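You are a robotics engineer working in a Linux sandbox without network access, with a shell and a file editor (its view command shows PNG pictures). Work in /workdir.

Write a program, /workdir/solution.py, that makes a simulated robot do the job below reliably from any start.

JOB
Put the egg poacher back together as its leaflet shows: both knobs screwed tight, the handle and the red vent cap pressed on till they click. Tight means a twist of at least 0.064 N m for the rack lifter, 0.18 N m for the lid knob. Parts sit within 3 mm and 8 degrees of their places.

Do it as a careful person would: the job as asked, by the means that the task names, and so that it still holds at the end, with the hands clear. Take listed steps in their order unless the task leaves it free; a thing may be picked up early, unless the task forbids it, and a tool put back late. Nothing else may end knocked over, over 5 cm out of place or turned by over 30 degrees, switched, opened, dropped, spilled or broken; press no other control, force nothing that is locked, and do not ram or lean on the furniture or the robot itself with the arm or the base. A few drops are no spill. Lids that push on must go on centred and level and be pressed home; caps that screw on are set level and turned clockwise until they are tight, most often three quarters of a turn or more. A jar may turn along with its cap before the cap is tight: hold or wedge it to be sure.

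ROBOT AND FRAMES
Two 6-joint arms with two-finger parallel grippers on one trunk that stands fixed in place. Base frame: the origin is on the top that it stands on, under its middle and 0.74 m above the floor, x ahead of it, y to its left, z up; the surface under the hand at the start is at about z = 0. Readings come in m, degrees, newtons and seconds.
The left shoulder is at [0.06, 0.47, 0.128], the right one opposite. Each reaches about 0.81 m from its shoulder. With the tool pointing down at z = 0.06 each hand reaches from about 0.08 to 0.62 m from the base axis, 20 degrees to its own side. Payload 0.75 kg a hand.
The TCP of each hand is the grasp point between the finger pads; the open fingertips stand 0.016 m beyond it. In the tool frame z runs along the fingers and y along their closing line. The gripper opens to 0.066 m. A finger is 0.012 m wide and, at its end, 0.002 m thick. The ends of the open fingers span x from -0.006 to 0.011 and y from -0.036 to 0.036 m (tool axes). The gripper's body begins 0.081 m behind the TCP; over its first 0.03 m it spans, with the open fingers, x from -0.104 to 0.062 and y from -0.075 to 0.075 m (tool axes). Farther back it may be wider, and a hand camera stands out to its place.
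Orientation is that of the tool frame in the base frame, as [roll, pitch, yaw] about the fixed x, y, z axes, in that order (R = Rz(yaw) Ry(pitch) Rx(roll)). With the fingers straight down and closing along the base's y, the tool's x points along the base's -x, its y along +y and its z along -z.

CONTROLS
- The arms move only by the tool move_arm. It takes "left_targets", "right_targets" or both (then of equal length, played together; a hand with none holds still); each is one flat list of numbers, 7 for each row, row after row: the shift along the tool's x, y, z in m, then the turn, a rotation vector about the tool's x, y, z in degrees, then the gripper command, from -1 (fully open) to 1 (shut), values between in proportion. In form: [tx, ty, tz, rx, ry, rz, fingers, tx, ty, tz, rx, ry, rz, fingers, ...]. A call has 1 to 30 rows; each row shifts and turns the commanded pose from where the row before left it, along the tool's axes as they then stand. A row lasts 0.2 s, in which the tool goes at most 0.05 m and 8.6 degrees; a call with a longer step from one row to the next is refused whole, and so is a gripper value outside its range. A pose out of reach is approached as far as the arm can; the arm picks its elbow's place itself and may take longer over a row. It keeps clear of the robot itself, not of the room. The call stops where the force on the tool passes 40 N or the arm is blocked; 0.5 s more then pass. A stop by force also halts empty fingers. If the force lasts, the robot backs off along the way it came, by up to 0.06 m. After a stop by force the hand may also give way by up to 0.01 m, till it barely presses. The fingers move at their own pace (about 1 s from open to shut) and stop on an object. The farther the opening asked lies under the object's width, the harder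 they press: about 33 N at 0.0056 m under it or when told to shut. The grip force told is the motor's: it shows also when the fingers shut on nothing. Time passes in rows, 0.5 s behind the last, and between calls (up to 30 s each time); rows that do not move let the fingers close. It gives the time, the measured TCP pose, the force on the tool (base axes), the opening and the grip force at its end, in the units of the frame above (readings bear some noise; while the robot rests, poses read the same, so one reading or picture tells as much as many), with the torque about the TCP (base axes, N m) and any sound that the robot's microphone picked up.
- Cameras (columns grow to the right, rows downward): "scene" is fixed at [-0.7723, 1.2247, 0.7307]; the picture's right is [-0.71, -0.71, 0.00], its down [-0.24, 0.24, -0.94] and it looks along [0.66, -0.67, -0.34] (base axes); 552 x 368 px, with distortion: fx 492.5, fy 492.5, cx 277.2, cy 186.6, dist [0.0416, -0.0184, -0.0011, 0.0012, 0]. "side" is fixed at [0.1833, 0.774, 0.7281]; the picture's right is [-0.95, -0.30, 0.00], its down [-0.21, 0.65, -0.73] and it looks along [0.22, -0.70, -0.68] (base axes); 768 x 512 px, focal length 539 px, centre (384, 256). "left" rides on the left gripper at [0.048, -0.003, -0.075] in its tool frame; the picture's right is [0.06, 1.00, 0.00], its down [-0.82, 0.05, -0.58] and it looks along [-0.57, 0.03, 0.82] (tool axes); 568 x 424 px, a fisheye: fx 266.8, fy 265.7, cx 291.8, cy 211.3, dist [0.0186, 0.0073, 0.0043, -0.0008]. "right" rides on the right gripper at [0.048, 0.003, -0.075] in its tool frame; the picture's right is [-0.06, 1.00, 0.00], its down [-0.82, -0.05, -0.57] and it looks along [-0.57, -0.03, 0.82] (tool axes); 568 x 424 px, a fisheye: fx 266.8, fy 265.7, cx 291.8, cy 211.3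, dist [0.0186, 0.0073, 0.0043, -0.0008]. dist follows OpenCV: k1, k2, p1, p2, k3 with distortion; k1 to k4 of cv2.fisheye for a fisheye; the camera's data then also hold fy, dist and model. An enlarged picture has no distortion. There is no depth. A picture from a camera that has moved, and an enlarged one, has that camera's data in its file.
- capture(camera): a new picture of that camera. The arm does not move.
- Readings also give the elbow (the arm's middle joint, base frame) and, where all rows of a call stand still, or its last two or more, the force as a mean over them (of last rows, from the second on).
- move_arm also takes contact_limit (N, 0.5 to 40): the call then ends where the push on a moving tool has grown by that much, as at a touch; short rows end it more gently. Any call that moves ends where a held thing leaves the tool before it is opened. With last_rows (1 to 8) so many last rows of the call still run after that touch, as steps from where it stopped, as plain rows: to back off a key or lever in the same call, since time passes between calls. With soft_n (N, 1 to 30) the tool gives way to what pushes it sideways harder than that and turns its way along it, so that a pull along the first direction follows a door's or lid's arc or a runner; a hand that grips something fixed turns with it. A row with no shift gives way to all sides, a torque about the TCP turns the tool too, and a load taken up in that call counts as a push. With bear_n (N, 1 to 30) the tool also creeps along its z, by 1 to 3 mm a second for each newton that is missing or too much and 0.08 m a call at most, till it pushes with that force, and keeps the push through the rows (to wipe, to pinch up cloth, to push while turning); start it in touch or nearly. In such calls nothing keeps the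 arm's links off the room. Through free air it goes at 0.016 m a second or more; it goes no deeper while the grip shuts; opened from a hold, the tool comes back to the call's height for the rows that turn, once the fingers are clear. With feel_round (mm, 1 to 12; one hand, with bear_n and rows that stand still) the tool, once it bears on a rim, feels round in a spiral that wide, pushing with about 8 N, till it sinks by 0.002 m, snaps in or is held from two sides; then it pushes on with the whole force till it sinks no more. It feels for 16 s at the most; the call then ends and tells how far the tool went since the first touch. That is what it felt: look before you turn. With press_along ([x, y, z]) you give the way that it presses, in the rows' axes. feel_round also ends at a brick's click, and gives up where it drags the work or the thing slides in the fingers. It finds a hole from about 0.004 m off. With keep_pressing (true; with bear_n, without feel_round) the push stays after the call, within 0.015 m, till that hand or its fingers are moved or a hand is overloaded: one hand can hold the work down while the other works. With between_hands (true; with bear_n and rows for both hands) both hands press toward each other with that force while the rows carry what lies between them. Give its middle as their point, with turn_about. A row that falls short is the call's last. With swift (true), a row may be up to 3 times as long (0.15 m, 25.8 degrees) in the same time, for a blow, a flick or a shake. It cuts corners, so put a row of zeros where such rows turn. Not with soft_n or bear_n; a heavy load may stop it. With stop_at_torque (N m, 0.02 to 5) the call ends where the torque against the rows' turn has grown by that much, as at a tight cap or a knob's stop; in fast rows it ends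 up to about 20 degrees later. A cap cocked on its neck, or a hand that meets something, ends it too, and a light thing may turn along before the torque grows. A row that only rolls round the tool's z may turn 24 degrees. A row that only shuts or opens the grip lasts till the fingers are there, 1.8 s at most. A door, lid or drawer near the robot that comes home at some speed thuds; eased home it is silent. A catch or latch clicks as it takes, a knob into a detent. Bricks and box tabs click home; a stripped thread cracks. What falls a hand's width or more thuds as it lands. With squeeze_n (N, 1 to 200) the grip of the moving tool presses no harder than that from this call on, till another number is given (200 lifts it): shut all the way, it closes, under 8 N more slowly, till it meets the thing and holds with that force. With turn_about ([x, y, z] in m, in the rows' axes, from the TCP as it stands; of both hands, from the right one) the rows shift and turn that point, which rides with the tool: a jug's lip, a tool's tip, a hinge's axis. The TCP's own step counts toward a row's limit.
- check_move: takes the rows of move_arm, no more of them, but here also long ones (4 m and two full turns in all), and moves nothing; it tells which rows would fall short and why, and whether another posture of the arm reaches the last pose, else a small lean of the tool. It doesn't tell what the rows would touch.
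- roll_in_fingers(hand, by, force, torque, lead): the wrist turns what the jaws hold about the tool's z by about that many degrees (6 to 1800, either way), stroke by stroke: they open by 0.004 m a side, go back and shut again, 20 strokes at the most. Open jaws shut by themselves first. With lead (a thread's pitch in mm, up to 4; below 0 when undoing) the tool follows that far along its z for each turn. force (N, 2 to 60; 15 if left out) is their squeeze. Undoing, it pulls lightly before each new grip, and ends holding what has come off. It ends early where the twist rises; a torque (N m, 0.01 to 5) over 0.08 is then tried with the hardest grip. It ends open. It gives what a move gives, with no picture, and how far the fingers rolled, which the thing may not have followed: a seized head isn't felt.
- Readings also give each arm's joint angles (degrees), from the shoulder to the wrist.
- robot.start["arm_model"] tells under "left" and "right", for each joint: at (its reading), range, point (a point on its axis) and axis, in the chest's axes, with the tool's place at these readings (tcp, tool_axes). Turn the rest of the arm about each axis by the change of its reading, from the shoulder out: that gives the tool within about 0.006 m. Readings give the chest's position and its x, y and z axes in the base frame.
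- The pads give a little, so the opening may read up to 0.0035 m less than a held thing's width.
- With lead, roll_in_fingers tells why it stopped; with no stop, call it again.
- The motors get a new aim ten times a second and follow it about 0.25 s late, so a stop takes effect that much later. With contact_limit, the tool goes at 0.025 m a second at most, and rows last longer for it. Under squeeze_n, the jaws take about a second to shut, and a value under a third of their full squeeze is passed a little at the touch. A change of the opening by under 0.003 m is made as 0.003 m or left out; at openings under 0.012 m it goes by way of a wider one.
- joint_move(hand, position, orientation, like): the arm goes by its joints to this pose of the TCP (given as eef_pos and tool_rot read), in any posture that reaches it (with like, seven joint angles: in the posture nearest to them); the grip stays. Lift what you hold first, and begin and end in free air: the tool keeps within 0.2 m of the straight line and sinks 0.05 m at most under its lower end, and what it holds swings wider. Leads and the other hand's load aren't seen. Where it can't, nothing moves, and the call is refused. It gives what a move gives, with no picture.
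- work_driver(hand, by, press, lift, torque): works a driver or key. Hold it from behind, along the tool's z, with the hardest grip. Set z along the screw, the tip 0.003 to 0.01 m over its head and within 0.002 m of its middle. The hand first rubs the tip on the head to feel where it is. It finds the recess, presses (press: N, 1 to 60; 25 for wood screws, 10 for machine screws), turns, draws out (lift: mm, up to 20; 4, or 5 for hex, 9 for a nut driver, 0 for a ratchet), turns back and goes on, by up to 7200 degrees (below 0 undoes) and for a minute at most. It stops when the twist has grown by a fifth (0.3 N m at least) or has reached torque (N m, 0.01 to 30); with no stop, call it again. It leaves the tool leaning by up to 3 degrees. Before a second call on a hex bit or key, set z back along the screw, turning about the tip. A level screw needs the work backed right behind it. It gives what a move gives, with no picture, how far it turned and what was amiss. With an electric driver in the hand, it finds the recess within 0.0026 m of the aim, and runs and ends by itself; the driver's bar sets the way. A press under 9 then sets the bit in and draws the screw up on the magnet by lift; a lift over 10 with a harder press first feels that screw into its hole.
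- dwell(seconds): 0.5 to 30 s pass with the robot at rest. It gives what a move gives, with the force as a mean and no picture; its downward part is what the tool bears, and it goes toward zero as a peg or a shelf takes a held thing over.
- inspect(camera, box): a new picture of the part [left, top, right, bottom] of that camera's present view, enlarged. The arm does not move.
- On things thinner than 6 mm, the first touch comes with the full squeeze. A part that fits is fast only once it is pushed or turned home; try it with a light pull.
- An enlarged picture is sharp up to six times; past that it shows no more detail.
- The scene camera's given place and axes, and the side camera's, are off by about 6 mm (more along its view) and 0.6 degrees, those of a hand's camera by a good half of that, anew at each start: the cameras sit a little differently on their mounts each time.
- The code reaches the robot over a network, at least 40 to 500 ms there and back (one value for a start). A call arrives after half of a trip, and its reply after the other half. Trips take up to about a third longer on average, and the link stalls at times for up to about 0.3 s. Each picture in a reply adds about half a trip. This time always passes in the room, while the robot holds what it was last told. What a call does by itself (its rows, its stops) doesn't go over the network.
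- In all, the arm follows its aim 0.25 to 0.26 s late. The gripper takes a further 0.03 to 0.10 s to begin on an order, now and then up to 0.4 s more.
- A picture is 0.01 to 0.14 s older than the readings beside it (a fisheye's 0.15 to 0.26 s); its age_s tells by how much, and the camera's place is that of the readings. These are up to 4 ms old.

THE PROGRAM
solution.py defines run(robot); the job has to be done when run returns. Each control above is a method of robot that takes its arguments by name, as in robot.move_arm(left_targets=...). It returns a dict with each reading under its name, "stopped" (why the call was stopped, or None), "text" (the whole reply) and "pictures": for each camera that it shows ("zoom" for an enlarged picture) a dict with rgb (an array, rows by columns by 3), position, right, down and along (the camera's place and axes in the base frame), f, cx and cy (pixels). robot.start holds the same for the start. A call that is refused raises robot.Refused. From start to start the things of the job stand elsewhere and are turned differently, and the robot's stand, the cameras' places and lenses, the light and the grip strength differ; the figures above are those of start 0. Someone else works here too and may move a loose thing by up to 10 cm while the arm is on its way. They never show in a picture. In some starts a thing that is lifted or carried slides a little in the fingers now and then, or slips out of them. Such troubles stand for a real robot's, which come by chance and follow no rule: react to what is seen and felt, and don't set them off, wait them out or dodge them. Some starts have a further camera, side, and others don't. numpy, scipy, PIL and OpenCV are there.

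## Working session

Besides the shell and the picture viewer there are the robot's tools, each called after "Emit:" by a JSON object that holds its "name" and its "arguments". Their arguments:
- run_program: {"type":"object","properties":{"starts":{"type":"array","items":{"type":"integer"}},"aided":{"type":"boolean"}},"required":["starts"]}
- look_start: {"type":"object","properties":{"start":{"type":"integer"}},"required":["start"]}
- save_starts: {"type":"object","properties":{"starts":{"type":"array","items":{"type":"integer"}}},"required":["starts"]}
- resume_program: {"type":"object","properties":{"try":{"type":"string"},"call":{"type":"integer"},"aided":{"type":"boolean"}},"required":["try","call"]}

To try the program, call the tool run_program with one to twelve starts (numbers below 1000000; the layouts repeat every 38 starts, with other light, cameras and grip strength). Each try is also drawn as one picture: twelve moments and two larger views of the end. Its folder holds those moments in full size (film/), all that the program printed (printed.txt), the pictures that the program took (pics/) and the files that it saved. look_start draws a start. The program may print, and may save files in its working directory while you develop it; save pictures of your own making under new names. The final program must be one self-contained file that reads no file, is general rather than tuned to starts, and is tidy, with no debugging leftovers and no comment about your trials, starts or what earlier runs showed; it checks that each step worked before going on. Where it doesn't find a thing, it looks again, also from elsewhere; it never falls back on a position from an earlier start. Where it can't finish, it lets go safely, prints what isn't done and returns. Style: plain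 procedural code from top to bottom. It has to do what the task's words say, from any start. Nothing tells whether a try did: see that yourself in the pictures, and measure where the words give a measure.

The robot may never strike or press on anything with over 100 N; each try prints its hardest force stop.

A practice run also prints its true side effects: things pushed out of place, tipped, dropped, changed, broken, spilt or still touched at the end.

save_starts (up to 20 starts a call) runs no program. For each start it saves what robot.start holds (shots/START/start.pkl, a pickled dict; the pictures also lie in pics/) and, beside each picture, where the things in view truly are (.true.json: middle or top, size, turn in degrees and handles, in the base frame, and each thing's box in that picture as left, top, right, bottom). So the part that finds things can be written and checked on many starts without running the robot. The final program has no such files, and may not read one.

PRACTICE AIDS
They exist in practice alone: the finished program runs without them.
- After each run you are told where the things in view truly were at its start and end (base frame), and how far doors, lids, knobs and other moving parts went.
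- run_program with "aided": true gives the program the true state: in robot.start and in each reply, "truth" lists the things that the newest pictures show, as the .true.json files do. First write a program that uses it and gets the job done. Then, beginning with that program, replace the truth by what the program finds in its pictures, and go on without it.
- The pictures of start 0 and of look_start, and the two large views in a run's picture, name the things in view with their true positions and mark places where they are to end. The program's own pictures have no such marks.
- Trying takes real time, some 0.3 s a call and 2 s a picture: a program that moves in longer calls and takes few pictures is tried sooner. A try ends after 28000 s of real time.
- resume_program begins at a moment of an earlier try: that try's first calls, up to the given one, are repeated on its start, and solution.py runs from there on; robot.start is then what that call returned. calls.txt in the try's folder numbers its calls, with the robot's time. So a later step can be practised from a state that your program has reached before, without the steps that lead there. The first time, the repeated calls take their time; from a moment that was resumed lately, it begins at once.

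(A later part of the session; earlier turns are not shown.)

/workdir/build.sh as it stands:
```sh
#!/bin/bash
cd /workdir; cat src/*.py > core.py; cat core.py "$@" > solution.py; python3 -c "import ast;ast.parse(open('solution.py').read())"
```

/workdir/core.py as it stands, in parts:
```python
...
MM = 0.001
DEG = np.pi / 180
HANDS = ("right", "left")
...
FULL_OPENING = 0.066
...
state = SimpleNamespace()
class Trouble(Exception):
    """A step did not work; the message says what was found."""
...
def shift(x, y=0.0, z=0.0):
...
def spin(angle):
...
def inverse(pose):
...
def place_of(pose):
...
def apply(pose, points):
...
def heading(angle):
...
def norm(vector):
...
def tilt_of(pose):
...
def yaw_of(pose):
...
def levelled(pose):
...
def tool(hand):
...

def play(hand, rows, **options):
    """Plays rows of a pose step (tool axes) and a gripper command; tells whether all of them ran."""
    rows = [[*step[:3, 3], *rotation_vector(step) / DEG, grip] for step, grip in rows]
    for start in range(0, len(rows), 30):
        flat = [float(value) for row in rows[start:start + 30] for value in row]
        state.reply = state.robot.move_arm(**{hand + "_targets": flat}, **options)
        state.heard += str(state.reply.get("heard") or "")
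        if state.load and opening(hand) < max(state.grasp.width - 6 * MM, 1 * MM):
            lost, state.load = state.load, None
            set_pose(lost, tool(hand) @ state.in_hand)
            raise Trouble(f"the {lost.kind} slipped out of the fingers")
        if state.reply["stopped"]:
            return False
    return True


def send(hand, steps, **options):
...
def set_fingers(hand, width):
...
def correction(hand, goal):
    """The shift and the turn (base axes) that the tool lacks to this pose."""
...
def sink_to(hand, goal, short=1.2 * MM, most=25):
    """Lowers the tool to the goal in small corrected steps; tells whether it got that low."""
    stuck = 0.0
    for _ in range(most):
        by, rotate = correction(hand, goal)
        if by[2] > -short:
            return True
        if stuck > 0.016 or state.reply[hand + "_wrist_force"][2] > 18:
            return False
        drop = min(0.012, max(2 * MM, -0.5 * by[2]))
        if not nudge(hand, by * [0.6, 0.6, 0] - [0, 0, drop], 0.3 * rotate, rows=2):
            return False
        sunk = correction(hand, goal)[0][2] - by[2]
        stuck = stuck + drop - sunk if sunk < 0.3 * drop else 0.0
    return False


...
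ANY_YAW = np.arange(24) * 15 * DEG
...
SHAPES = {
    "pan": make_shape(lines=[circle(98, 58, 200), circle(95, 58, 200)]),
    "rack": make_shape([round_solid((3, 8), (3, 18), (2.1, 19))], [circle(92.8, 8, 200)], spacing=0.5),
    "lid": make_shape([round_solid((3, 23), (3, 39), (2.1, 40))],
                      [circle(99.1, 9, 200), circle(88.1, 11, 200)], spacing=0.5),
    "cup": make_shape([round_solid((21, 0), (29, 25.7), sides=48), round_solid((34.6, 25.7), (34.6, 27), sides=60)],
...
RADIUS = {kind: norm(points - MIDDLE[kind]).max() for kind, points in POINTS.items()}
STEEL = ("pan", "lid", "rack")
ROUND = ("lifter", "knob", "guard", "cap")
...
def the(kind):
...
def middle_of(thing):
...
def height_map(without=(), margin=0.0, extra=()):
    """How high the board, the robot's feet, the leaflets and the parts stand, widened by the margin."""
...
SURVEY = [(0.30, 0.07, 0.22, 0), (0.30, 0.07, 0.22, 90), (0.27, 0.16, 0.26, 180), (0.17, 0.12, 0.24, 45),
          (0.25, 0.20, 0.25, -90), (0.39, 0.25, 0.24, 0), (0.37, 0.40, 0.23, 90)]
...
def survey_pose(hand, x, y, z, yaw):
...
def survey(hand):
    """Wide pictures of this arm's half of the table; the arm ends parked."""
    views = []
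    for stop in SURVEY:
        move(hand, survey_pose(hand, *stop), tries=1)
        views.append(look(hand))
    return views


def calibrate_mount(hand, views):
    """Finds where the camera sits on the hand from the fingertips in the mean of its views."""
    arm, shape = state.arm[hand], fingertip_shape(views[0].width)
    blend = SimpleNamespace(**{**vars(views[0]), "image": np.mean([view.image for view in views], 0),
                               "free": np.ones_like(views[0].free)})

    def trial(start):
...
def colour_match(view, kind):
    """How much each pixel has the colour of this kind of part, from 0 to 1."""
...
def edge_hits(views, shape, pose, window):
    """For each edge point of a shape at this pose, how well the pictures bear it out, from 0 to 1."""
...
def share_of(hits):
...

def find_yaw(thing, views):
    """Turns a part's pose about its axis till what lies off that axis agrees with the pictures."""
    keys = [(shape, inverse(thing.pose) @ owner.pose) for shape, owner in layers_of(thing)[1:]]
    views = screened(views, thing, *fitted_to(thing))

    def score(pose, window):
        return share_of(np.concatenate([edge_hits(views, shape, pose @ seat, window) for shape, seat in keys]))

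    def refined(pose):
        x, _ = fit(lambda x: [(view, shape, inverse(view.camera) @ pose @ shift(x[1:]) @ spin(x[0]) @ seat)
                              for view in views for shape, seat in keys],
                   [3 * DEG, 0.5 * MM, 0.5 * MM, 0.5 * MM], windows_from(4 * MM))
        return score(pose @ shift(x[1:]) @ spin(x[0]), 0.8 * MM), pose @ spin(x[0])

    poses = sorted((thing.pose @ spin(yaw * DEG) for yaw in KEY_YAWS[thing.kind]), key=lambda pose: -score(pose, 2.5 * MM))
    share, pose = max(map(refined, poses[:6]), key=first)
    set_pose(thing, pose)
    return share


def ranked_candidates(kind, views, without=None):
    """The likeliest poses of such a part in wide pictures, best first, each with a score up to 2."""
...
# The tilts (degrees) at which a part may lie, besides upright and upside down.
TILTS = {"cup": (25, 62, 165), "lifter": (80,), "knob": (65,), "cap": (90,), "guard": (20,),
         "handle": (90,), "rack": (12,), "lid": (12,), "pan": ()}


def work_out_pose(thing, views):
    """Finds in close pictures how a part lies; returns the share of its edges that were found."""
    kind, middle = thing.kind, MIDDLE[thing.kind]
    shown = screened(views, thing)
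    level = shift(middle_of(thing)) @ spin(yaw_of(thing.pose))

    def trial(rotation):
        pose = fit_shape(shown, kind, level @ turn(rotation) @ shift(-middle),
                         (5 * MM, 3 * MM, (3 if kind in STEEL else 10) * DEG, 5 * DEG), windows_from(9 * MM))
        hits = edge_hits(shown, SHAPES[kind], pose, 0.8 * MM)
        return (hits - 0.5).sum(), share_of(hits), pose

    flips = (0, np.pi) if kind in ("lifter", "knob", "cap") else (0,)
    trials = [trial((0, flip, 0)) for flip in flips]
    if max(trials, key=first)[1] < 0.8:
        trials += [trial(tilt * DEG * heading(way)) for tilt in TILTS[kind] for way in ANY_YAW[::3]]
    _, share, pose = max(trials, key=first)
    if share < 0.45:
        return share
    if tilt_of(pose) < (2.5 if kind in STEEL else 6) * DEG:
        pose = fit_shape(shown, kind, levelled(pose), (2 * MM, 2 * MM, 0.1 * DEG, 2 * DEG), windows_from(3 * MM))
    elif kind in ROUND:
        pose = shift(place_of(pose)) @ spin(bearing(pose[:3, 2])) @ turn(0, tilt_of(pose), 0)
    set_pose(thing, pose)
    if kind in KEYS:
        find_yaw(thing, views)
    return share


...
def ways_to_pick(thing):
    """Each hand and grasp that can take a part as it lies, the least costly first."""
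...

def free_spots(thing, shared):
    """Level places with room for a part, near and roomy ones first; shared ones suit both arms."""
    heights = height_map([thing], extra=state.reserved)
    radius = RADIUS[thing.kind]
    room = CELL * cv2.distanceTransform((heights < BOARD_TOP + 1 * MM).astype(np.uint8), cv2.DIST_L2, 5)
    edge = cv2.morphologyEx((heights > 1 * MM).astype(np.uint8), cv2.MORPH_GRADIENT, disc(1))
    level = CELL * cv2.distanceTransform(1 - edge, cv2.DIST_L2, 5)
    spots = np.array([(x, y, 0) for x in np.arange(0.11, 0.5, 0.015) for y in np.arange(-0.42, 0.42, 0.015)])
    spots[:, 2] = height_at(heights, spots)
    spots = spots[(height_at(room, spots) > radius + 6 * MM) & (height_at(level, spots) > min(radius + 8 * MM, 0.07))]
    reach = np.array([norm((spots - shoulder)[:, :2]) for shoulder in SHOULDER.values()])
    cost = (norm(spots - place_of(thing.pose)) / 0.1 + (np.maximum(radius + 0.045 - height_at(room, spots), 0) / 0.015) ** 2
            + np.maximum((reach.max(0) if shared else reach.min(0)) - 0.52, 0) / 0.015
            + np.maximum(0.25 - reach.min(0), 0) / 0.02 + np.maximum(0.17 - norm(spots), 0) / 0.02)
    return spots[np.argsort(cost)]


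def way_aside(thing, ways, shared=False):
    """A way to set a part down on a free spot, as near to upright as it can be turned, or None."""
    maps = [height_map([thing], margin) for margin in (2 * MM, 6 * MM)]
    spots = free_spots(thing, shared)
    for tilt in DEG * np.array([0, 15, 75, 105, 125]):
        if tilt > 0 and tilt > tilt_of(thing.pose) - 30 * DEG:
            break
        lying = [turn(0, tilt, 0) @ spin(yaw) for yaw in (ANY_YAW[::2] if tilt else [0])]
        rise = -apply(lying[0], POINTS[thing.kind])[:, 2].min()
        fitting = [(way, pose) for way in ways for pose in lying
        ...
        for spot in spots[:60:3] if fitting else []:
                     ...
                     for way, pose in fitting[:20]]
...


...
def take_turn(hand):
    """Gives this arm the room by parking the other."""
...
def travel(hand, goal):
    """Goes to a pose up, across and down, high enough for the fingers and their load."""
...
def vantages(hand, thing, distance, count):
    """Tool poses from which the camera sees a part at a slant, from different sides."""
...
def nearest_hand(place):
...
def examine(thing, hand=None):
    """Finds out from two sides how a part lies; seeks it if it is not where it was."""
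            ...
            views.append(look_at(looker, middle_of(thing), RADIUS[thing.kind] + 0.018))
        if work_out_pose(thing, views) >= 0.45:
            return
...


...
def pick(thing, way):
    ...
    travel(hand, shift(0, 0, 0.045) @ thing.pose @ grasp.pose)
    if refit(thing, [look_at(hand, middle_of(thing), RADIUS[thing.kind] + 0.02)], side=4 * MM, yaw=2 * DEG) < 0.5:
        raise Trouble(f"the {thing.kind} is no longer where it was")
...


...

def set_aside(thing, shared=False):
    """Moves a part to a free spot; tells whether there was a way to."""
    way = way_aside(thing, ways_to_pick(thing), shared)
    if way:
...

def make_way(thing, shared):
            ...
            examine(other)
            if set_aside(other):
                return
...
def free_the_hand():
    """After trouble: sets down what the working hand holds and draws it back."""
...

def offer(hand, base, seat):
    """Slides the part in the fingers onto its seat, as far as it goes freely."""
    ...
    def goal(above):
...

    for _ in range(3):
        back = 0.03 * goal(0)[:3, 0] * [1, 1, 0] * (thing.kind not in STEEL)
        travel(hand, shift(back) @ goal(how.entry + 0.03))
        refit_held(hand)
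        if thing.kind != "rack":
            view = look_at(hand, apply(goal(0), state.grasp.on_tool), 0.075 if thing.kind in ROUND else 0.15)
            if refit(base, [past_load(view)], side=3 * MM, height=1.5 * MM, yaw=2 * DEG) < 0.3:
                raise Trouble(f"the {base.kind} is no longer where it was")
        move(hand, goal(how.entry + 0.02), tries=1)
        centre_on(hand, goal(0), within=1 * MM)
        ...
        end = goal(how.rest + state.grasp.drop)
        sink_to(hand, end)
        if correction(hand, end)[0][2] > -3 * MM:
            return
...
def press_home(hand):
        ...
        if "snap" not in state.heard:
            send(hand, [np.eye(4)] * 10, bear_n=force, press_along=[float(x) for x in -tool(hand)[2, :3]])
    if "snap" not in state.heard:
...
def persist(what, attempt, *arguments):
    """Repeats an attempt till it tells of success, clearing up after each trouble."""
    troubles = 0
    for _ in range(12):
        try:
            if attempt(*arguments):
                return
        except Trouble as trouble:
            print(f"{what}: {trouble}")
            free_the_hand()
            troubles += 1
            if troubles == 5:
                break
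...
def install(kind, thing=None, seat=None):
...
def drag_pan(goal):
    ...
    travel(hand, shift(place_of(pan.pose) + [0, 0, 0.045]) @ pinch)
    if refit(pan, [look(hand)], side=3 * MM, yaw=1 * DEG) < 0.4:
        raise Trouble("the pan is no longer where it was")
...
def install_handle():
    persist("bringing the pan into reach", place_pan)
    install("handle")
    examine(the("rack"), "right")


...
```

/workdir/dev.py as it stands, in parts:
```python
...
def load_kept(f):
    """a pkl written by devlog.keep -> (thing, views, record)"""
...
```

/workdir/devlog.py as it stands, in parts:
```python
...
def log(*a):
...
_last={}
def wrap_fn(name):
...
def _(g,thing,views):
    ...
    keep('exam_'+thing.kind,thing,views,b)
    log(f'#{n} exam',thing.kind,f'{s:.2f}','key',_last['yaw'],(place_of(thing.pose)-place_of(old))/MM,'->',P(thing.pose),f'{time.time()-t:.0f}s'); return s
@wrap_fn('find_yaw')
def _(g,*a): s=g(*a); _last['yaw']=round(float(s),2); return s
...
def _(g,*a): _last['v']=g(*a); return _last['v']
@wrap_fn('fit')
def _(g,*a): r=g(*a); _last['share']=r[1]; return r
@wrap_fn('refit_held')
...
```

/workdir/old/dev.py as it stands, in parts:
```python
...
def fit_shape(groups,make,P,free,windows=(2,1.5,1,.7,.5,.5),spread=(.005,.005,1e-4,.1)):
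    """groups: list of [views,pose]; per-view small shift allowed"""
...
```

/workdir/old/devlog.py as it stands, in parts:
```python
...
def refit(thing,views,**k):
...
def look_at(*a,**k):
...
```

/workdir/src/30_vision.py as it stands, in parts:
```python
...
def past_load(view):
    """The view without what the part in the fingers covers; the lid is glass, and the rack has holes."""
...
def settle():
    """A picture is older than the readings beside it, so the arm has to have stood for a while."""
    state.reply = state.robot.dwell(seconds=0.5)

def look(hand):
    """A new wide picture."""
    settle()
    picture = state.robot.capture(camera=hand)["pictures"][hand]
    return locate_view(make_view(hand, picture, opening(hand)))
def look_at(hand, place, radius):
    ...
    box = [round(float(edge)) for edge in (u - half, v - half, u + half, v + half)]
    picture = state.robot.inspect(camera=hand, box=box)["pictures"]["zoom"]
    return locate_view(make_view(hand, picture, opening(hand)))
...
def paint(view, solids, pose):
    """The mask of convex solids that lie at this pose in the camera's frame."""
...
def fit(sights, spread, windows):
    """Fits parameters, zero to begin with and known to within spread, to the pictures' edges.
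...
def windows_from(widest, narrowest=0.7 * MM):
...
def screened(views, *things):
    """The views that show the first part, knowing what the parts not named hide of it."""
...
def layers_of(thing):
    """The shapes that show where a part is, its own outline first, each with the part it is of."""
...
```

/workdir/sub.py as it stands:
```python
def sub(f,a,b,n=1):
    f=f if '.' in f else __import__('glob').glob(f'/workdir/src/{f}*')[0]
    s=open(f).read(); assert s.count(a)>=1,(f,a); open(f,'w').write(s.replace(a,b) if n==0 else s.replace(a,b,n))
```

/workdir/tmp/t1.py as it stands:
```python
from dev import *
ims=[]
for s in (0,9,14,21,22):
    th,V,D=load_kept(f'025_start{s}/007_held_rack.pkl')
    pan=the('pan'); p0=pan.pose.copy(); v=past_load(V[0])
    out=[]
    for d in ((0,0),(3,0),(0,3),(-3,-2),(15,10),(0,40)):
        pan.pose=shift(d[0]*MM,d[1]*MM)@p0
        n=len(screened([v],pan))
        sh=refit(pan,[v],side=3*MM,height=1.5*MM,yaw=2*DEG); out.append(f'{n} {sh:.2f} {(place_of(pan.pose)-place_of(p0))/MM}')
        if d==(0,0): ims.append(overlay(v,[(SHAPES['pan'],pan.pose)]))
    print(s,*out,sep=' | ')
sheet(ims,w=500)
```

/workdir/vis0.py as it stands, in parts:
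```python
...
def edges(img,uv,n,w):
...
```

```bash
cd /workdir && ./py - <<'EOF'
from sub import sub
sub('30','''def fit(sights, spread, windows):
    """Fits parameters, zero to begin with and known to within spread, to the pictures' edges.
''','''def fit(sights, spread, windows, start=0.0):
    """Fits parameters, known to lie within spread of zero, to the pictures' edges.
''')
sub('30','''    x, share = np.zeros(len(spread)), 0.0
''','''    x, share = start / spread, 0.0
''')
sub('30','''def displaced(pose, x, about):''','''def fit_firmly(sights, spread, windows, starts):
    """Like fit; unless that explains nearly all edges, a clearly better fit from another start wins."""
    x, share = fit(sights, spread, windows)
    for start in starts:
        if share < 0.85:
            other = fit(sights, spread, windows[2:], start)
            if other[1] > share + 0.08:
                x, share = other
    return x, share


def displaced(pose, x, about):''')
sub('30','''    x, share = fit(sights, [side, side, height, tilt, tilt, yaw], windows_from(2.2 * side))
''','''    starts = [np.r_[side * heading(way), 0, 0, 0] for way in ANY_YAW[::4]]
    x, share = fit_firmly(sights, [side, side, height, tilt, tilt, yaw], windows_from(2.2 * side), starts)
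''')
sub('60','''    x, share = fit(lambda x: [(view, shape, camera @ displaced(held, x, pinch)) for shape, _ in layers_of(thing)],
                   spread, windows_from(7 * MM, 0.5 * MM))
''','''    starts = [np.array([0, 0, 0, 0, pitch * DEG, 0]) for pitch in (5, -5, 10, -10, 15, -15, 20, -20)]
    x, share = fit_firmly(lambda x: [(view, shape, camera @ displaced(held, x, pinch)) for shape, _ in layers_of(thing)],
                          spread, windows_from(7 * MM, 0.5 * MM), starts)
''')
EOF
./build.sh devlog.py; time ./py tmp/t1.py; ls runs/025_start2/*.pkl; grep -v "found\|call" runs/025_start2/log.txt | cut -c1-200 | head -40
```

```text
0 | 1 0.92 [-0.62  0.37 -0.44] | 1 0.85 [ 0.45  1.39 -0.85] | 1 0.92 [-0.36  0.65 -0.58] | 1 0.92 [-1.05  0.   -0.22] | 1 0.26 [12.38 10.6  -1.35] | 1 0.07 [-0.9  39.39  0.14]
9 | 1 1.00 [1.18 0.33 0.14] | 1 1.00 [1.3  0.44 0.1 ] | 1 1.00 [1.28 0.46 0.1 ] | 1 1.00 [1.05 0.23 0.18] | 1 0.29 [12.66  9.82 -0.5 ] | 1 0.12 [-0.41 40.98  0.14]
14 | 1 0.89 [-0.98  1.56 -0.48] | 1 0.93 [-0.83  1.66 -0.53] | 1 0.90 [-0.92  1.66 -0.51] | 1 0.93 [-1.17  1.39 -0.41] | 1 0.16 [12.38  9.86 -1.06] | 1 0.09 [-0.39 40.32 -0.06]
21 | 1 1.00 [-0.96  0.63 -0.69] | 1 0.72 [ 0.14 -0.83  0.96] | 1 1.00 [-0.87  0.77 -0.72] | 1 1.00 [-1.14  0.42 -0.62] | 1 0.29 [13.91 11.95  0.48] | 1 0.10 [-0.25 40.28  0.6 ]
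22 | 1 1.00 [-0.34  0.75 -0.06] | 1 1.00 [-0.21  0.86 -0.16] | 1 1.00 [-0.23  0.87 -0.14] | 1 1.00 [-0.48  0.61  0.01] | 1 0.24 [14.98 10.57  0.28] | 1 0.18 [-0.02 40.21  0.03]
runs/025_start2/000_survey.pkl
runs/025_start2/002_exam_pan.pkl
runs/025_start2/004_exam_rack.pkl
runs/025_start2/005_fit_rack.pkl
runs/025_start2/006_held_rack.pkl
runs/025_start2/007_held_rack.pkl
runs/025_start2/008_held_rack.pkl
runs/025_start2/009_held_rack.pkl
runs/025_start2/012_exam_rack.pkl
runs/025_start2/013_fit_rack.pkl
runs/025_start2/014_held_rack.pkl
runs/025_start2/015_held_rack.pkl
runs/025_start2/016_held_rack.pkl
runs/025_start2/017_held_rack.pkl
runs/025_start2/020_exam_rack.pkl
runs/025_start2/021_fit_rack.pkl
runs/025_start2/022_held_rack.pkl
runs/025_start2/023_held_rack.pkl
runs/025_start2/024_held_rack.pkl
runs/025_start2/027_exam_rack.pkl
runs/025_start2/028_fit_rack.pkl
runs/025_start2/029_held_rack.pkl
runs/025_start2/030_held_rack.pkl
runs/025_start2/031_held_rack.pkl
runs/025_start2/032_held_rack.pkl
runs/025_start2/035_exam_rack.pkl
runs/025_start2/036_fit_rack.pkl
runs/025_start2/cp_1.pkl
[0] === STEP 0 finding the parts
[92] calibration 0.79 {'right': [-0.1, 0.4, 0.3, -0.9, 1.0, 2.1], 'left': [1.2, -0.5, 0.2, -5.3, -1.2, -1.6]} [349.2   9.9   0. ] tilt[0. 0.] yaw-0.5 cast [1.01, 1.02]
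[109]     real 76s
[109] === STEP 1 the rack
[119] #2 exam pan 0.55 key 0.62 [-2.1  2.8 -0.4] -> [402.3  11.6  11.6] tilt[-0.1 -0.2] yaw-90.4 0s
[135] #4 exam rack 0.54 key 0.6 [-1.  -1.2  2.1] -> [ 262.  -321.6   15.1] tilt[-0.1  0.1] yaw45.3 0s
[135] PICK rack right cost 3.8 w0.006 [ 262.  -322.    41.1] tilt[19.9  0.2] yaw90.3v => [401.8  11.3  65.7] tilt[ 14.  -14.4] yaw44.6v
[143] #5 refit rack 0.77 [-1.1 -1.1 -1.7] -> [ 260.9 -322.7   13.4] tilt[-0.2  0.1] yaw45.4
[162]   sink True [0.5 0.4 0.9] 44:6 31:6 19:6 10:6 5:7 3:7 1:6 -1:6
[169] #6 held rack 0.61 [ 0.4  1.7 -0.7] [ 0.5  0.3 -0.3] w 0.0048
[176] #7 held rack 0.65 [ 0.2  0.1 -0.5] [ 0.1 -0.4  0. ] w 0.0048
[185]   sink True [ 0.  -0.2 -0.9] 8:5 7:4 1:0
[191]   sink False [  0.3  -2.4 -12.5] 27:6 16:6 13:15 13:19
[198] #8 held rack 0.48 [-0.2  0.4  1.3] [ 0.5 -8.   0.9] w 0.0048
[210]   sink True [-0.3  1.3  2.8] 29:4 15:4 10:1 6:5 -3:4
[222]   sink False [ -0.1  -2.8 -12. ] 26:4 12:12 12:13 12:17 12:15
[230] #9 held rack 0.25 [0.3 0.4 0.5] [-0.2 -0.3 -0.6] w 0.0048
[230] TROUBLE the rack does not lie in the fingers as it should [403.8  11.1 126.8] tilt[ 8.9 -7.9] yaw45.3v F[-7.9, -11.0, -7.7] T[0.21, -0.15, 0.04] w0.0048 
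[246]   sink True [ 0.7  1.4 -0.2] 13:6 7:7 3:6 0:6
[267] #12 exam rack 0.48 key 0.55 [ 2.6 -1.   0.6] -> [ 320.4 -272.5   12.7] tilt[-0.   0.1] yaw-14.0 0s
[267] PICK rack right cost 3.0 w0.006 [ 320.1 -272.7   38.7] tilt[ 10.3 -17.1] yaw31.0v => [401.8  11.3  65.7] tilt[ 14.  -14.4] yaw44.6v
[275] #13 refit rack 0.83 [-1.7  0.1 -0.4] -> [ 318.7 -272.4   12.3] tilt[-0.4  0. ] yaw-14.1
[287]   sink True [ 1.   0.5 -0.8] 37:7 25:7 14:6 7:6 4:6 1:5
[296] #14 held rack 0.52 [-0.3  0.9 -0.1] [-0.3 -1.2  0.7] w 0.0048
[303] #15 held rack 0.61 [ 0.2  0.3 -0.4] [ 0.4  0.2 -0.1] w 0.0048
[312]   sink True [-0.5 -0.3  2.6] 4:1 2:-0 -3:2
[320]   sink False [ -0.5  -1.7 -13.1] 25:4 20:4 13:10 13:14 13:8 13:15
[330] #16 held rack 0.62 [0.7 0.6 0.2] [-0.1 -5.7 -0.1] w 0.0048
[344]   sink True [-0.3 -0.2  0.2] 35:5 22:5 12:4 9:2 3:4 1:5 -0:4
[351]   sink False [ -0.9  -2.2 -13. ] 23:5 13:8 13:16 13:16 13:24
[362] #17 held rack 0.55 [-0.5  0.2  0.8] [ 0.4 -7.2  0.1] w 0.0048
[366]   sink True [-0.7 -1.1 -0.4] 0:4
[374]   sink False [ -0.8  -1.7 -11.9] 16:3 12:2 12:6 12:12 12:12
[377] TROUBLE the rack did not go onto the pan [404.7  11.   99.8] tilt[ 5.2 -4.2] yaw45.0v F[-17.3, -23.9, -6.0] T[0.19, -0.15, 0.03] w0.0048 
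[394]   sink True [-0.6  0.6 -0.2] 13:5 9:6 4:4 2:6 0:13
[412] #20 exam rack 0.50 key 0.6 [ 0.8 -1.5  0.9] -> [ 319.5 -273.8   13.3] tilt[-0.1  0. ] yaw-15.8 0s
[412] PICK rack right cost 3.0 w0.006 [ 319.2 -274.1   39.4] tilt[ 13.9 -14.3] yaw44.2v => [401.9  11.3  65.7] tilt[ 17.2 -10.3] yaw59.6v
[420] #21 refit rack 0.83 [-2.  -0.4 -1.1] -> [ 317.5 -274.3   12.3] tilt[-0.2 -0.1] yaw-15.8
[436]   sink True [-0.2 -0.  -0.6] 40:6 29:7 17:7 8:7 4:7 1:7 1:7
[442] #22 held rack 0.58 [-0.9  1.3 -0.3] [ 0.  -0.7  0.3] w 0.0045
real	0m1.226s
user	0m1.411s
sys	0m0.024s
```

```bash
cd /workdir && ./py - <<'EOF'
from sub import sub
# calls
sub('20','''def play(hand, rows, **options):''','''def ask(control, **arguments):
    try:
        return getattr(state.robot, control)(**arguments)
    except state.robot.Refused as refusal:
        raise Trouble(f"a call was refused ({refusal})") from None


def play(hand, rows, **options):''')
sub('20','state.reply = state.robot.move_arm(**{hand + "_targets": flat}, **options)','state.reply = ask("move_arm", **{hand + "_targets": flat}, **options)')
sub('30','state.robot.dwell(seconds=0.5)','ask("dwell", seconds=0.5)')
sub('30','state.robot.capture(camera=hand)','ask("capture", camera=hand)')
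sub('30','state.robot.inspect(camera=hand, box=box)','ask("inspect", camera=hand, box=box)')
# pose of a part
sub('45','''TILTS = {"cup": (25, 62, 165), "lifter": (80,), "knob": (65,), "cap": (90,), "guard": (20,),
         "handle": (90,), "rack": (12,), "lid": (12,), "pan": ()}

''','''TILTS = {"cup": (25, 62, 165), "lifter": (80,), "knob": (65,), "cap": (90,), "guard": (20,),
         "handle": (), "rack": (12,), "lid": (12,), "pan": ()}


def has_its_colour(views, kind, pose):
    """Whether the pictures show a part's colour where it would be at this pose."""
    if kind in STEEL:
        return True
    inside = [colour_match(view, kind)[(paint(view, SHAPES[kind].solids, inverse(view.camera) @ pose) > 0) & view.free]
              for view in views]
    return share_of(np.concatenate([[]] + inside)) > 0.3

''')
sub('45','''    _, share, pose = max(trials, key=first)
    if share < 0.45:
        return share
    if tilt_of(pose) < (2.5 if kind in STEEL else 6) * DEG:
        pose = fit_shape(shown, kind, levelled(pose), (2 * MM, 2 * MM, 0.1 * DEG, 2 * DEG), windows_from(3 * MM))
    elif kind in ROUND:
''','''    _, share, pose = max(trials, key=first)
    if tilt_of(pose) < 15 * DEG:
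        upright = shift(apply(pose, middle)) @ spin(yaw_of(pose)) @ shift(-middle)
        upright = fit_shape(shown, kind, upright, (3 * MM, 2 * MM, 0.1 * DEG, 2 * DEG), windows_from(5 * MM))
        upright_share = share_of(edge_hits(shown, SHAPES[kind], upright, 0.8 * MM))
        if upright_share > 0.8 * share:
            share, pose = upright_share, upright
    if share < 0.42 or not has_its_colour(shown, kind, pose):
        return False
    if kind in ROUND and tilt_of(pose) > 2 * DEG:
''')
sub('45','''        find_yaw(thing, views)
    return share
''','''        find_yaw(thing, views)
    return True
''')
sub('45','"""Finds in close pictures how a part lies; returns the share of its edges that were found."""','"""Finds in close pictures how a part lies; tells whether they show it."""')
sub('60','if work_out_pose(thing, views) >= 0.45:','if work_out_pose(thing, views):')
sub('60','''    views = []
    if everywhere:
        for hand in HANDS:
            for stop in SURVEY:
                travel(hand, survey_pose(hand, *stop))
                views.append(look(hand))
    else:
        hand = nearest_hand(middle_of(thing))
        for pose in vantages(hand, thing, 0.22, 3):
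            travel(hand, pose)
            views.append(look(hand))
    return [pose for score, pose in ranked_candidates(thing.kind, views, thing) if score > 0.6]
''','''    views, near = [], nearest_hand(middle_of(thing))
    for hand in HANDS if everywhere else [near]:
        take_turn(hand)
        set_fingers(hand, FULL_OPENING)
        for pose in [survey_pose(hand, *stop) for stop in SURVEY] if everywhere else vantages(hand, thing, 0.22, 3):
            travel(hand, pose)
            views.append(look(hand))
    found = [(score - (not everywhere) * 4 * max(norm(place_of(pose) - place_of(thing.pose)) - 0.12, 0), pose)
             for score, pose in ranked_candidates(thing.kind, views, thing)]
    return [pose for score, pose in sorted(found, key=first, reverse=True) if score > 0.6]
''')
sub('60','side=4 * MM, yaw=2 * DEG) < 0.5:','side=4 * MM, yaw=2 * DEG) < 0.42:')
sub('50','''def free_spots(thing, shared):
    """Level places with room for a part, near and roomy ones first; shared ones suit both arms."""
    heights = height_map([thing], extra=state.reserved)
''','''def free_spots(thing, shared, avoid):
    """Level places with room for a part, near and roomy ones first; shared ones suit both arms."""
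    heights = height_map([thing], extra=state.reserved)
''')
sub('50','''    reach = np.array([norm((spots - shoulder)''','''    if avoid:
        spots = spots[norm(spots - middle_of(avoid)) > RADIUS[avoid.kind] + radius + 0.06]
    reach = np.array([norm((spots - shoulder)''')
sub('50','def way_aside(thing, ways, shared=False):','def way_aside(thing, ways, shared=False, avoid=None):')
sub('50','spots = free_spots(thing, shared)','spots = free_spots(thing, shared, avoid)')
sub('60','''def set_aside(thing, shared=False):
    """Moves a part to a free spot; tells whether there was a way to."""
    way = way_aside(thing, ways_to_pick(thing), shared)''','''def set_aside(thing, shared=False, avoid=None):
    """Moves a part to a free spot, well away from the part to avoid; tells whether there was a way to."""
    way = way_aside(thing, ways_to_pick(thing), shared, avoid)''')
sub('60','if set_aside(other):','if set_aside(other, avoid=thing):')
sub('70','''        if thing.kind != "rack":
            view = look_at(hand, apply(goal(0), state.grasp.on_tool), 0.075 if thing.kind in ROUND else 0.15)
            if refit(base, [past_load(view)], side=3 * MM, height=1.5 * MM, yaw=2 * DEG) < 0.3:
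                raise Trouble(f"the {base.kind} is no longer where it was")
''','''        view = look_at(hand, apply(goal(0), state.grasp.on_tool), 0.075 if thing.kind in ROUND else 0.15)
        if refit(base, [past_load(view)], side=3 * MM, height=1.5 * MM, yaw=2 * DEG) < 0.33:
            raise Trouble(f"the {base.kind} is no longer where it was")
''')
sub('70','for _ in range(3):\n        back','for attempt in range(3):\n        back')
sub('70','''        sink_to(hand, end)
        if correction''','''        if not sink_to(hand, end) and attempt > 0 and correction(hand, end)[0][2] < -3 * MM:
            bear_down(hand, 2, 10, feel_round=3)
        if correction''')
sub('70','''def offer(hand, base, seat):''','''def bear_down(hand, rows, force, **options):
    send(hand, [np.eye(4)] * rows, bear_n=force, press_along=[float(x) for x in -tool(hand)[2, :3]], **options)


def offer(hand, base, seat):''')
sub('70','''            send(hand, [np.eye(4)] * 10, bear_n=force, press_along=[float(x) for x in -tool(hand)[2, :3]])''','''            bear_down(hand, 10, force)''')
sub('70','''    troubles = 0
    for _ in range(12):
        try:
            if attempt(*arguments):
                return
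        except Trouble as trouble:
            print(f"{what}: {trouble}")
            free_the_hand()
            troubles += 1
''','''    troubles, shaken = 0, False
    for _ in range(12):
        try:
            if shaken:
                shaken = False
                examine(the("lid") if the("lid").base else the("pan"))
            if attempt(*arguments):
                return
        except Trouble as trouble:
            print(f"{what}: {trouble}")
            free_the_hand()
            troubles, shaken = troubles + 1, True
''')
sub('70','''    install("handle")
''','''    install("handle")
    state.reserved = []
''')
sub('70','if refit(pan, [look(hand)], side=3 * MM, yaw=1 * DEG) < 0.4:','if refit(pan, [look(hand)], side=3 * MM, yaw=1 * DEG) < 0.3:')
sub('20','[2] > 18:','[2] > 15:')
sub('devlog.py','''log(f'#{n} exam',thing.kind,f'{s:.2f}','key\'''','''log(f'#{n} exam',thing.kind,s,_last.pop('sh',''),'key\'''')
sub('devlog.py','''@wrap_fn('find_yaw')''','''@wrap_fn('has_its_colour')
def _(g,views,kind,pose): r=g(views,kind,pose); _last['sh']=f'{share_of(edge_hits(views,SHAPES[kind],pose,0.8*MM)):.2f}'+('' if r else ' COLOUR'); return r
@wrap_fn('find_yaw')''')
sub('devlog.py','''@wrap_fn('fit')
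''','''@wrap_fn('fit_firmly')
''')
EOF
./build.sh devlog.py; cat > tmp/t2.py <<'EOF'
from dev import *
for f in sorted(glob.glob('runs/024*/*exam*.pkl'))[:60]:
    th,V,D=load_kept(f[5:])
    if th.kind in STEEL: continue
    ok=work_out_pose(th,V); sh=screened(V,th)
    ins=[colour_match(v,th.kind)[(paint(v,SHAPES[th.kind].solids,inverse(v.camera)@th.pose)>0)&v.free] for v in sh]
    print(f[5:],ok,f'{share_of(edge_hits(sh,SHAPES[th.kind],th.pose,.8*MM)):.2f} fill {share_of(np.concatenate([[]]+ins)):.2f}',place_of(th.pose)/MM,round(tilt_of(th.pose)/DEG,1))
EOF
time ./py tmp/t2.py
```

```text
024_start0/020_exam_handle.pkl True 0.68 fill 0.84 [ 482.75 -249.84   13.98] 0.0
024_start0/028_exam_handle.pkl True 0.68 fill 0.84 [ 247.33 -269.61   14.93] 0.1
024_start0/030_exam_lifter.pkl False 0.20 fill 0.07 [ 165.86 -164.31    1.95] 0.0
024_start0/035_exam_lifter.pkl False 0.08 fill 0.15 [ 413.87 -235.91   12.31] 0.0
024_start0/037_exam_lifter.pkl True 0.75 fill 0.42 [ 174.2  -164.96   15.93] 0.0
024_start0/042_exam_handle.pkl True 0.67 fill 0.85 [ 247.59 -269.37   14.97] 0.0
024_start0/044_exam_lifter.pkl True 0.66 fill 0.64 [ 197.84 -171.66   16.42] 0.0
024_start0/049_exam_handle.pkl True 0.68 fill 0.85 [ 246.77 -270.17   14.38] 0.1
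024_start0/051_exam_lifter.pkl True 0.66 fill 0.63 [ 199.9  -171.16   16.31] 0.0
024_start0/056_exam_handle.pkl True 0.66 fill 0.83 [ 247.62 -269.5    15.69] 0.1
024_start27/015_exam_handle.pkl False 0.20 fill 0.03 [ 523.81 -330.47   -3.02] 0.0
024_start27/017_exam_knob.pkl True 0.92 fill 0.85 [ 478.69 -205.     12.73] 0.0
024_start27/021_exam_handle.pkl False 0.64 fill 0.03 [ 538.84 -331.81   -4.18] 70.9
024_start27/023_exam_knob.pkl True 0.93 fill 0.86 [ 478.32 -204.89   12.96] 0.0
024_start27/027_exam_handle.pkl False 0.55 fill 0.03 [ 530.01 -334.66   -9.77] 0.1
024_start27/029_exam_knob.pkl True 0.95 fill 0.86 [ 478.75 -205.12   12.7 ] 0.0
024_start27/034_exam_handle.pkl False 0.67 fill 0.03 [ 530.18 -333.62   -9.79] 0.1
024_start27/036_exam_knob.pkl False 0.00 fill 0.00 [ 470.25 -209.34   11.92] 0.4
024_start27/041_exam_knob.pkl True 0.93 fill 0.88 [ 484.29 -269.82   12.79] 0.0
024_start27/046_exam_handle.pkl False 0.52 fill 0.01 [ 530.31 -335.55  -10.4 ] 0.1
024_start27/048_exam_knob.pkl True 0.95 fill 0.88 [ 469.92 -269.72   12.9 ] 0.0
024_start27/053_exam_handle.pkl False 0.04 fill 0.03 [ 521.58 -334.23   -0.19] 87.2
024_start27/055_exam_knob.pkl True 0.91 fill 0.87 [ 469.26 -270.26   12.76] 0.0
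024_start27/060_exam_handle.pkl False 0.69 fill 0.03 [ 530.67 -337.12  -11.15] 0.1
024_start27/062_exam_knob.pkl False 0.16 fill 0.40 [ 473.98 -267.71   38.59] 1.8
024_start27/067_exam_knob.pkl True 0.93 fill 0.89 [ 474.09 -269.59   12.7 ] 0.0
024_start27/071_exam_handle.pkl False 0.73 fill 0.00 [ 530.36 -338.03  -10.42] 0.1
024_start27/073_exam_knob.pkl True 0.90 fill 0.86 [ 473.66 -269.55   12.72] 0.0
024_start27/077_exam_handle.pkl False 0.41 fill 0.03 [ 529.93 -340.25   -9.53] 0.0
024_start27/079_exam_knob.pkl True 0.93 fill 0.87 [ 473.77 -269.61   12.87] 0.0
real	0m7.014s
user	0m7.114s
sys	0m0.088s
```

```bash
cd /workdir && ./py - <<'EOF'
from sub import sub
sub('45','inside)) > 0.3','inside)) > 0.22')
EOF
./build.sh devlog.py
```

```text
(no output)
```

Emit:
{"name": "run_program", "arguments": {"starts": [27,0,9,2], "aided": true}}

```text
start 27: the program ran to its end; ended at 1419 s after 958 calls; force stops 0; side effects: none; picture: runs/026_start27/film.png
truly, at the start (base frame, m): poacher pan middle [0.405, -0.001, 0.041], turned -90.0 degrees; poacher rack middle [0.275, -0.25, 0.022], turned -90.0 degrees; poaching cup middle [0.138, 0.323, 0.022], turned 127.0 degrees; poaching cup middle [0.235, 0.213, 0.034], turned -125.0 degrees; poaching cup middle [0.121, 0.102, 0.022], turned 36.0 degrees; poaching cup middle [0.235, 0.009, 0.034], turned -100.0 degrees; poacher lid middle [0.41, 0.25, 0.032], turned -90.0 degrees; finger guard middle [0.205, -0.08, 0.016], turned -90.0 degrees; rack lifter middle [0.265, -0.11, 0.024], turned -90.0 degrees; lid knob middle [0.486, -0.207, 0.027], turned -49.0 degrees; vent cap middle [0.439, 0.383, 0.02], turned 109.0 degrees; poacher handle middle [0.422, -0.23, 0.021], turned -98.0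 degrees; poacher board middle [0.35, 0.015, 0.006], turned -90.0 degrees; grease filter leaflet middle [0.644, -0.205, 0.133], turned -90.0 degrees; egg poacher leaflet middle [0.644, 0.235, 0.133], turned -90.0 degrees
truly, at the end (base frame, m): poacher pan middle [0.379, -0.043, 0.041], turned -91.0 degrees; poacher rack middle [0.378, -0.026, 0.05], turned -93.0 degrees; poaching cup middle [0.344, 0.011, 0.047], turned 45.0 degrees; poaching cup middle [0.414, 0.007, 0.047], turned -48.0 degrees; poaching cup middle [0.34, -0.061, 0.047], turned 131.0 degrees; poaching cup middle [0.412, -0.065, 0.047], turned -137.0 degrees; poacher lid middle [0.379, -0.027, 0.084], turned -90.0 degrees; finger guard middle [0.378, -0.027, 0.09], turned -102.0 degrees; rack lifter middle [0.378, -0.026, 0.061], turned -92.0 degrees; lid knob middle [0.379, -0.027, 0.108], turned -39.0 degrees; vent cap middle [0.425, -0.027, 0.096], turned 65.0 degrees; poacher handle middle [0.376, -0.205, 0.057], turned -91.0 degrees; egg poacher leaflet middle [0.644, 0.235, 0.133], turned -90.0 degrees; grease filter leaflet middle [0.644, -0.205, 0.133], turned -90.0 degrees; poacher board middle [0.35, 0.015, 0.006], turned -90.0 degrees
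fitting the cup: the rack is no longer where it was
The egg poacher is put together.

start 0: the program ran to its end; ended at 1609 s after 1199 calls; force stops 0; side effects: none; picture: runs/026_start0/film.png
truly, at the start (base frame, m): poacher pan middle [0.405, -0.031, 0.041], turned -89.0 degrees; poacher rack middle [0.278, -0.282, 0.022], turned -89.0 degrees; poaching cup middle [0.252, 0.402, 0.034], turned -97.0 degrees; poaching cup middle [0.231, 0.238, 0.034], turned -145.0 degrees; poaching cup middle [0.234, 0.079, 0.034], turned -64.0 degrees; poaching cup middle [0.235, -0.023, 0.034], turned -99.0 degrees; poacher lid middle [0.407, 0.22, 0.032], turned -89.0 degrees; finger guard middle [0.086, 0.125, 0.004], turned -68.0 degrees; rack lifter middle [0.178, -0.159, 0.024], turned -138.0 degrees; lid knob middle [0.432, -0.211, 0.027], turned -14.0 degrees; vent cap middle [0.363, 0.37, 0.02], turned 9.0 degrees; poacher handle middle [0.489, -0.248, 0.021], turned -85.0 degrees; poacher board middle [0.35, -0.016, 0.006], turned -89.0 degrees; egg poacher leaflet middle [0.644, 0.235, 0.133], turned -90.0 degrees; grease filter leaflet middle [0.644, -0.205, 0.133], turned -90.0 degrees
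truly, at the end (base frame, m): poacher pan middle [0.378, -0.047, 0.041], turned -89.0 degrees; poacher rack middle [0.378, -0.029, 0.05], turned -91.0 degrees; poaching cup middle [0.343, 0.008, 0.047], turned 43.0 degrees; poaching cup middle [0.415, 0.007, 0.047], turned -49.0 degrees; poaching cup middle [0.341, -0.065, 0.047], turned 137.0 degrees; poaching cup middle [0.415, -0.067, 0.047], turned -138.0 degrees; poacher lid middle [0.378, -0.033, 0.084], turned -89.0 degrees; finger guard middle [0.359, -0.051, 0.09], turned -50.0 degrees; rack lifter middle [0.378, -0.029, 0.061], turned -147.0 degrees; lid knob middle [0.432, -0.211, 0.027], turned -14.0 degrees; vent cap middle [0.424, -0.032, 0.096], turned -34.0 degrees; poacher handle middle [0.382, -0.21, 0.057], turned -89.0 degrees; egg poacher leaflet middle [0.644, 0.235, 0.133], turned -90.0 degrees; grease filter leaflet middle [0.644, -0.205, 0.133], turned -90.0 degrees; poacher board middle [0.35, -0.016, 0.006], turned -89.0 degrees
fitting the rack: the rack is no longer where it was
fitting the cup: the rack is no longer where it was
fitting the guard: the guard does not lie in the fingers as it should
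fitting the guard: the guard was not found
fitting the guard: the guard was not found
fitting the guard: the guard was not found
fitting the guard: the guard was not found
Stopped: fitting the guard could not be done. Not done: the finger guard, the lid knob.

start 9: the program ran to its end; ended at 1467 s after 1150 calls; force stops 0; side effects: none; picture: runs/026_start9/film.png
truly, at the start (base frame, m): poacher pan middle [0.405, -0.051, 0.041], turned -90.0 degrees; poacher rack middle [0.275, -0.3, 0.022], turned -90.0 degrees; poaching cup middle [0.207, 0.311, 0.034], turned -25.0 degrees; poaching cup middle [0.235, 0.163, 0.034], turned -125.0 degrees; poaching cup middle [0.129, -0.006, 0.022], turned -78.0 degrees; poaching cup middle [0.235, -0.041, 0.034], turned -100.0 degrees; poacher lid middle [0.41, 0.2, 0.032], turned -90.0 degrees; finger guard middle [0.205, -0.13, 0.016], turned -90.0 degrees; rack lifter middle [0.11, -0.179, 0.012], turned 179.0 degrees; lid knob middle [0.424, -0.27, 0.027], turned 125.0 degrees; vent cap middle [0.287, 0.356, 0.02], turned -125.0 degrees; poacher handle middle [0.48, -0.311, 0.021], turned -90.0 degrees; poacher board middle [0.35, -0.035, 0.006], turned -90.0 degrees; egg poacher leaflet middle [0.644, 0.185, 0.133], turned -90.0 degrees; grease filter leaflet middle [0.644, -0.255, 0.133], turned -90.0 degrees
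truly, at the end (base frame, m): poacher pan middle [0.397, -0.054, 0.041], turned -86.0 degrees; poacher rack middle [0.396, -0.037, 0.05], turned -86.0 degrees; poaching cup middle [0.358, -0.003, 0.047], turned 48.0 degrees; poaching cup middle [0.429, 0.002, 0.047], turned -40.0 degrees; poaching cup middle [0.362, -0.076, 0.047], turned 139.0 degrees; poaching cup middle [0.435, -0.071, 0.047], turned -130.0 degrees; poacher lid middle [0.396, -0.039, 0.084], turned -86.0 degrees; finger guard middle [0.397, -0.039, 0.09], turned -107.0 degrees; rack lifter middle [0.396, -0.037, 0.061], turned -87.0 degrees; lid knob middle [0.396, -0.039, 0.108], turned 127.0 degrees; vent cap middle [0.442, -0.036, 0.096], turned -89.0 degrees; poacher handle middle [0.408, -0.217, 0.057], turned -86.0 degrees; grease filter leaflet middle [0.644, -0.255, 0.133], turned -90.0 degrees; egg poacher leaflet middle [0.644, 0.185, 0.133], turned -90.0 degrees; poacher board middle [0.35, -0.035, 0.006], turned -90.0 degrees
fitting the rack: the rack is no longer where it was
The egg poacher is put together.

start 2: the program ran to its end; ended at 1798 s after 1096 calls; force stops 0; side effects: none; picture: runs/026_start2/film.png
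truly, at the start (base frame, m): poacher pan middle [0.405, -0.001, 0.041], turned -90.0 degrees; poacher rack middle [0.267, -0.318, 0.022], turned 136.0 degrees; poaching cup middle [0.155, 0.343, 0.027], turned -72.0 degrees; poaching cup middle [0.235, 0.213, 0.034], turned -125.0 degrees; poaching cup middle [0.122, -0.068, 0.022], turned 152.0 degrees; poaching cup middle [0.131, 0.087, 0.022], turned 1.0 degrees; poacher lid middle [0.41, 0.25, 0.032], turned -90.0 degrees; finger guard middle [0.205, -0.08, 0.016], turned -90.0 degrees; rack lifter middle [0.256, -0.131, 0.024], turned -180.0 degrees; lid knob middle [0.49, -0.13, 0.027], turned -90.0 degrees; vent cap middle [0.342, 0.414, 0.02], turned -139.0 degrees; poacher handle middle [0.48, -0.261, 0.021], turned -90.0 degrees; poacher board middle [0.35, 0.015, 0.006], turned -90.0 degrees; grease filter leaflet middle [0.644, -0.205, 0.133], turned -90.0 degrees; egg poacher leaflet middle [0.644, 0.235, 0.133], turned -90.0 degrees
truly, at the end (base frame, m): poacher pan middle [0.379, -0.042, 0.041], turned -90.0 degrees; poacher rack middle [0.379, -0.026, 0.05], turned 90.0 degrees; poaching cup middle [0.342, 0.011, 0.047], turned 44.0 degrees; poaching cup middle [0.414, 0.01, 0.047], turned -51.0 degrees; poaching cup middle [0.415, -0.063, 0.047], turned -134.0 degrees; poaching cup middle [0.341, -0.062, 0.047], turned 136.0 degrees; poacher lid middle [0.379, -0.026, 0.084], turned -89.0 degrees; finger guard middle [0.379, -0.026, 0.09], turned -93.0 degrees; rack lifter middle [0.379, -0.026, 0.061], turned -177.0 degrees; lid knob middle [0.379, -0.026, 0.108], turned -106.0 degrees; vent cap middle [0.425, -0.025, 0.096], turned 135.0 degrees; poacher handle middle [0.378, -0.204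, 0.057], turned -91.0 degrees; egg poacher leaflet middle [0.644, 0.235, 0.133], turned -90.0 degrees; grease filter leaflet middle [0.644, -0.205, 0.133], turned -90.0 degrees
fitting the handle: the fingers did not close on the handle
fitting the cup: the fingers did not get round the cup
fitting the knob: the knob does not sit right
The egg poacher is put together.
```

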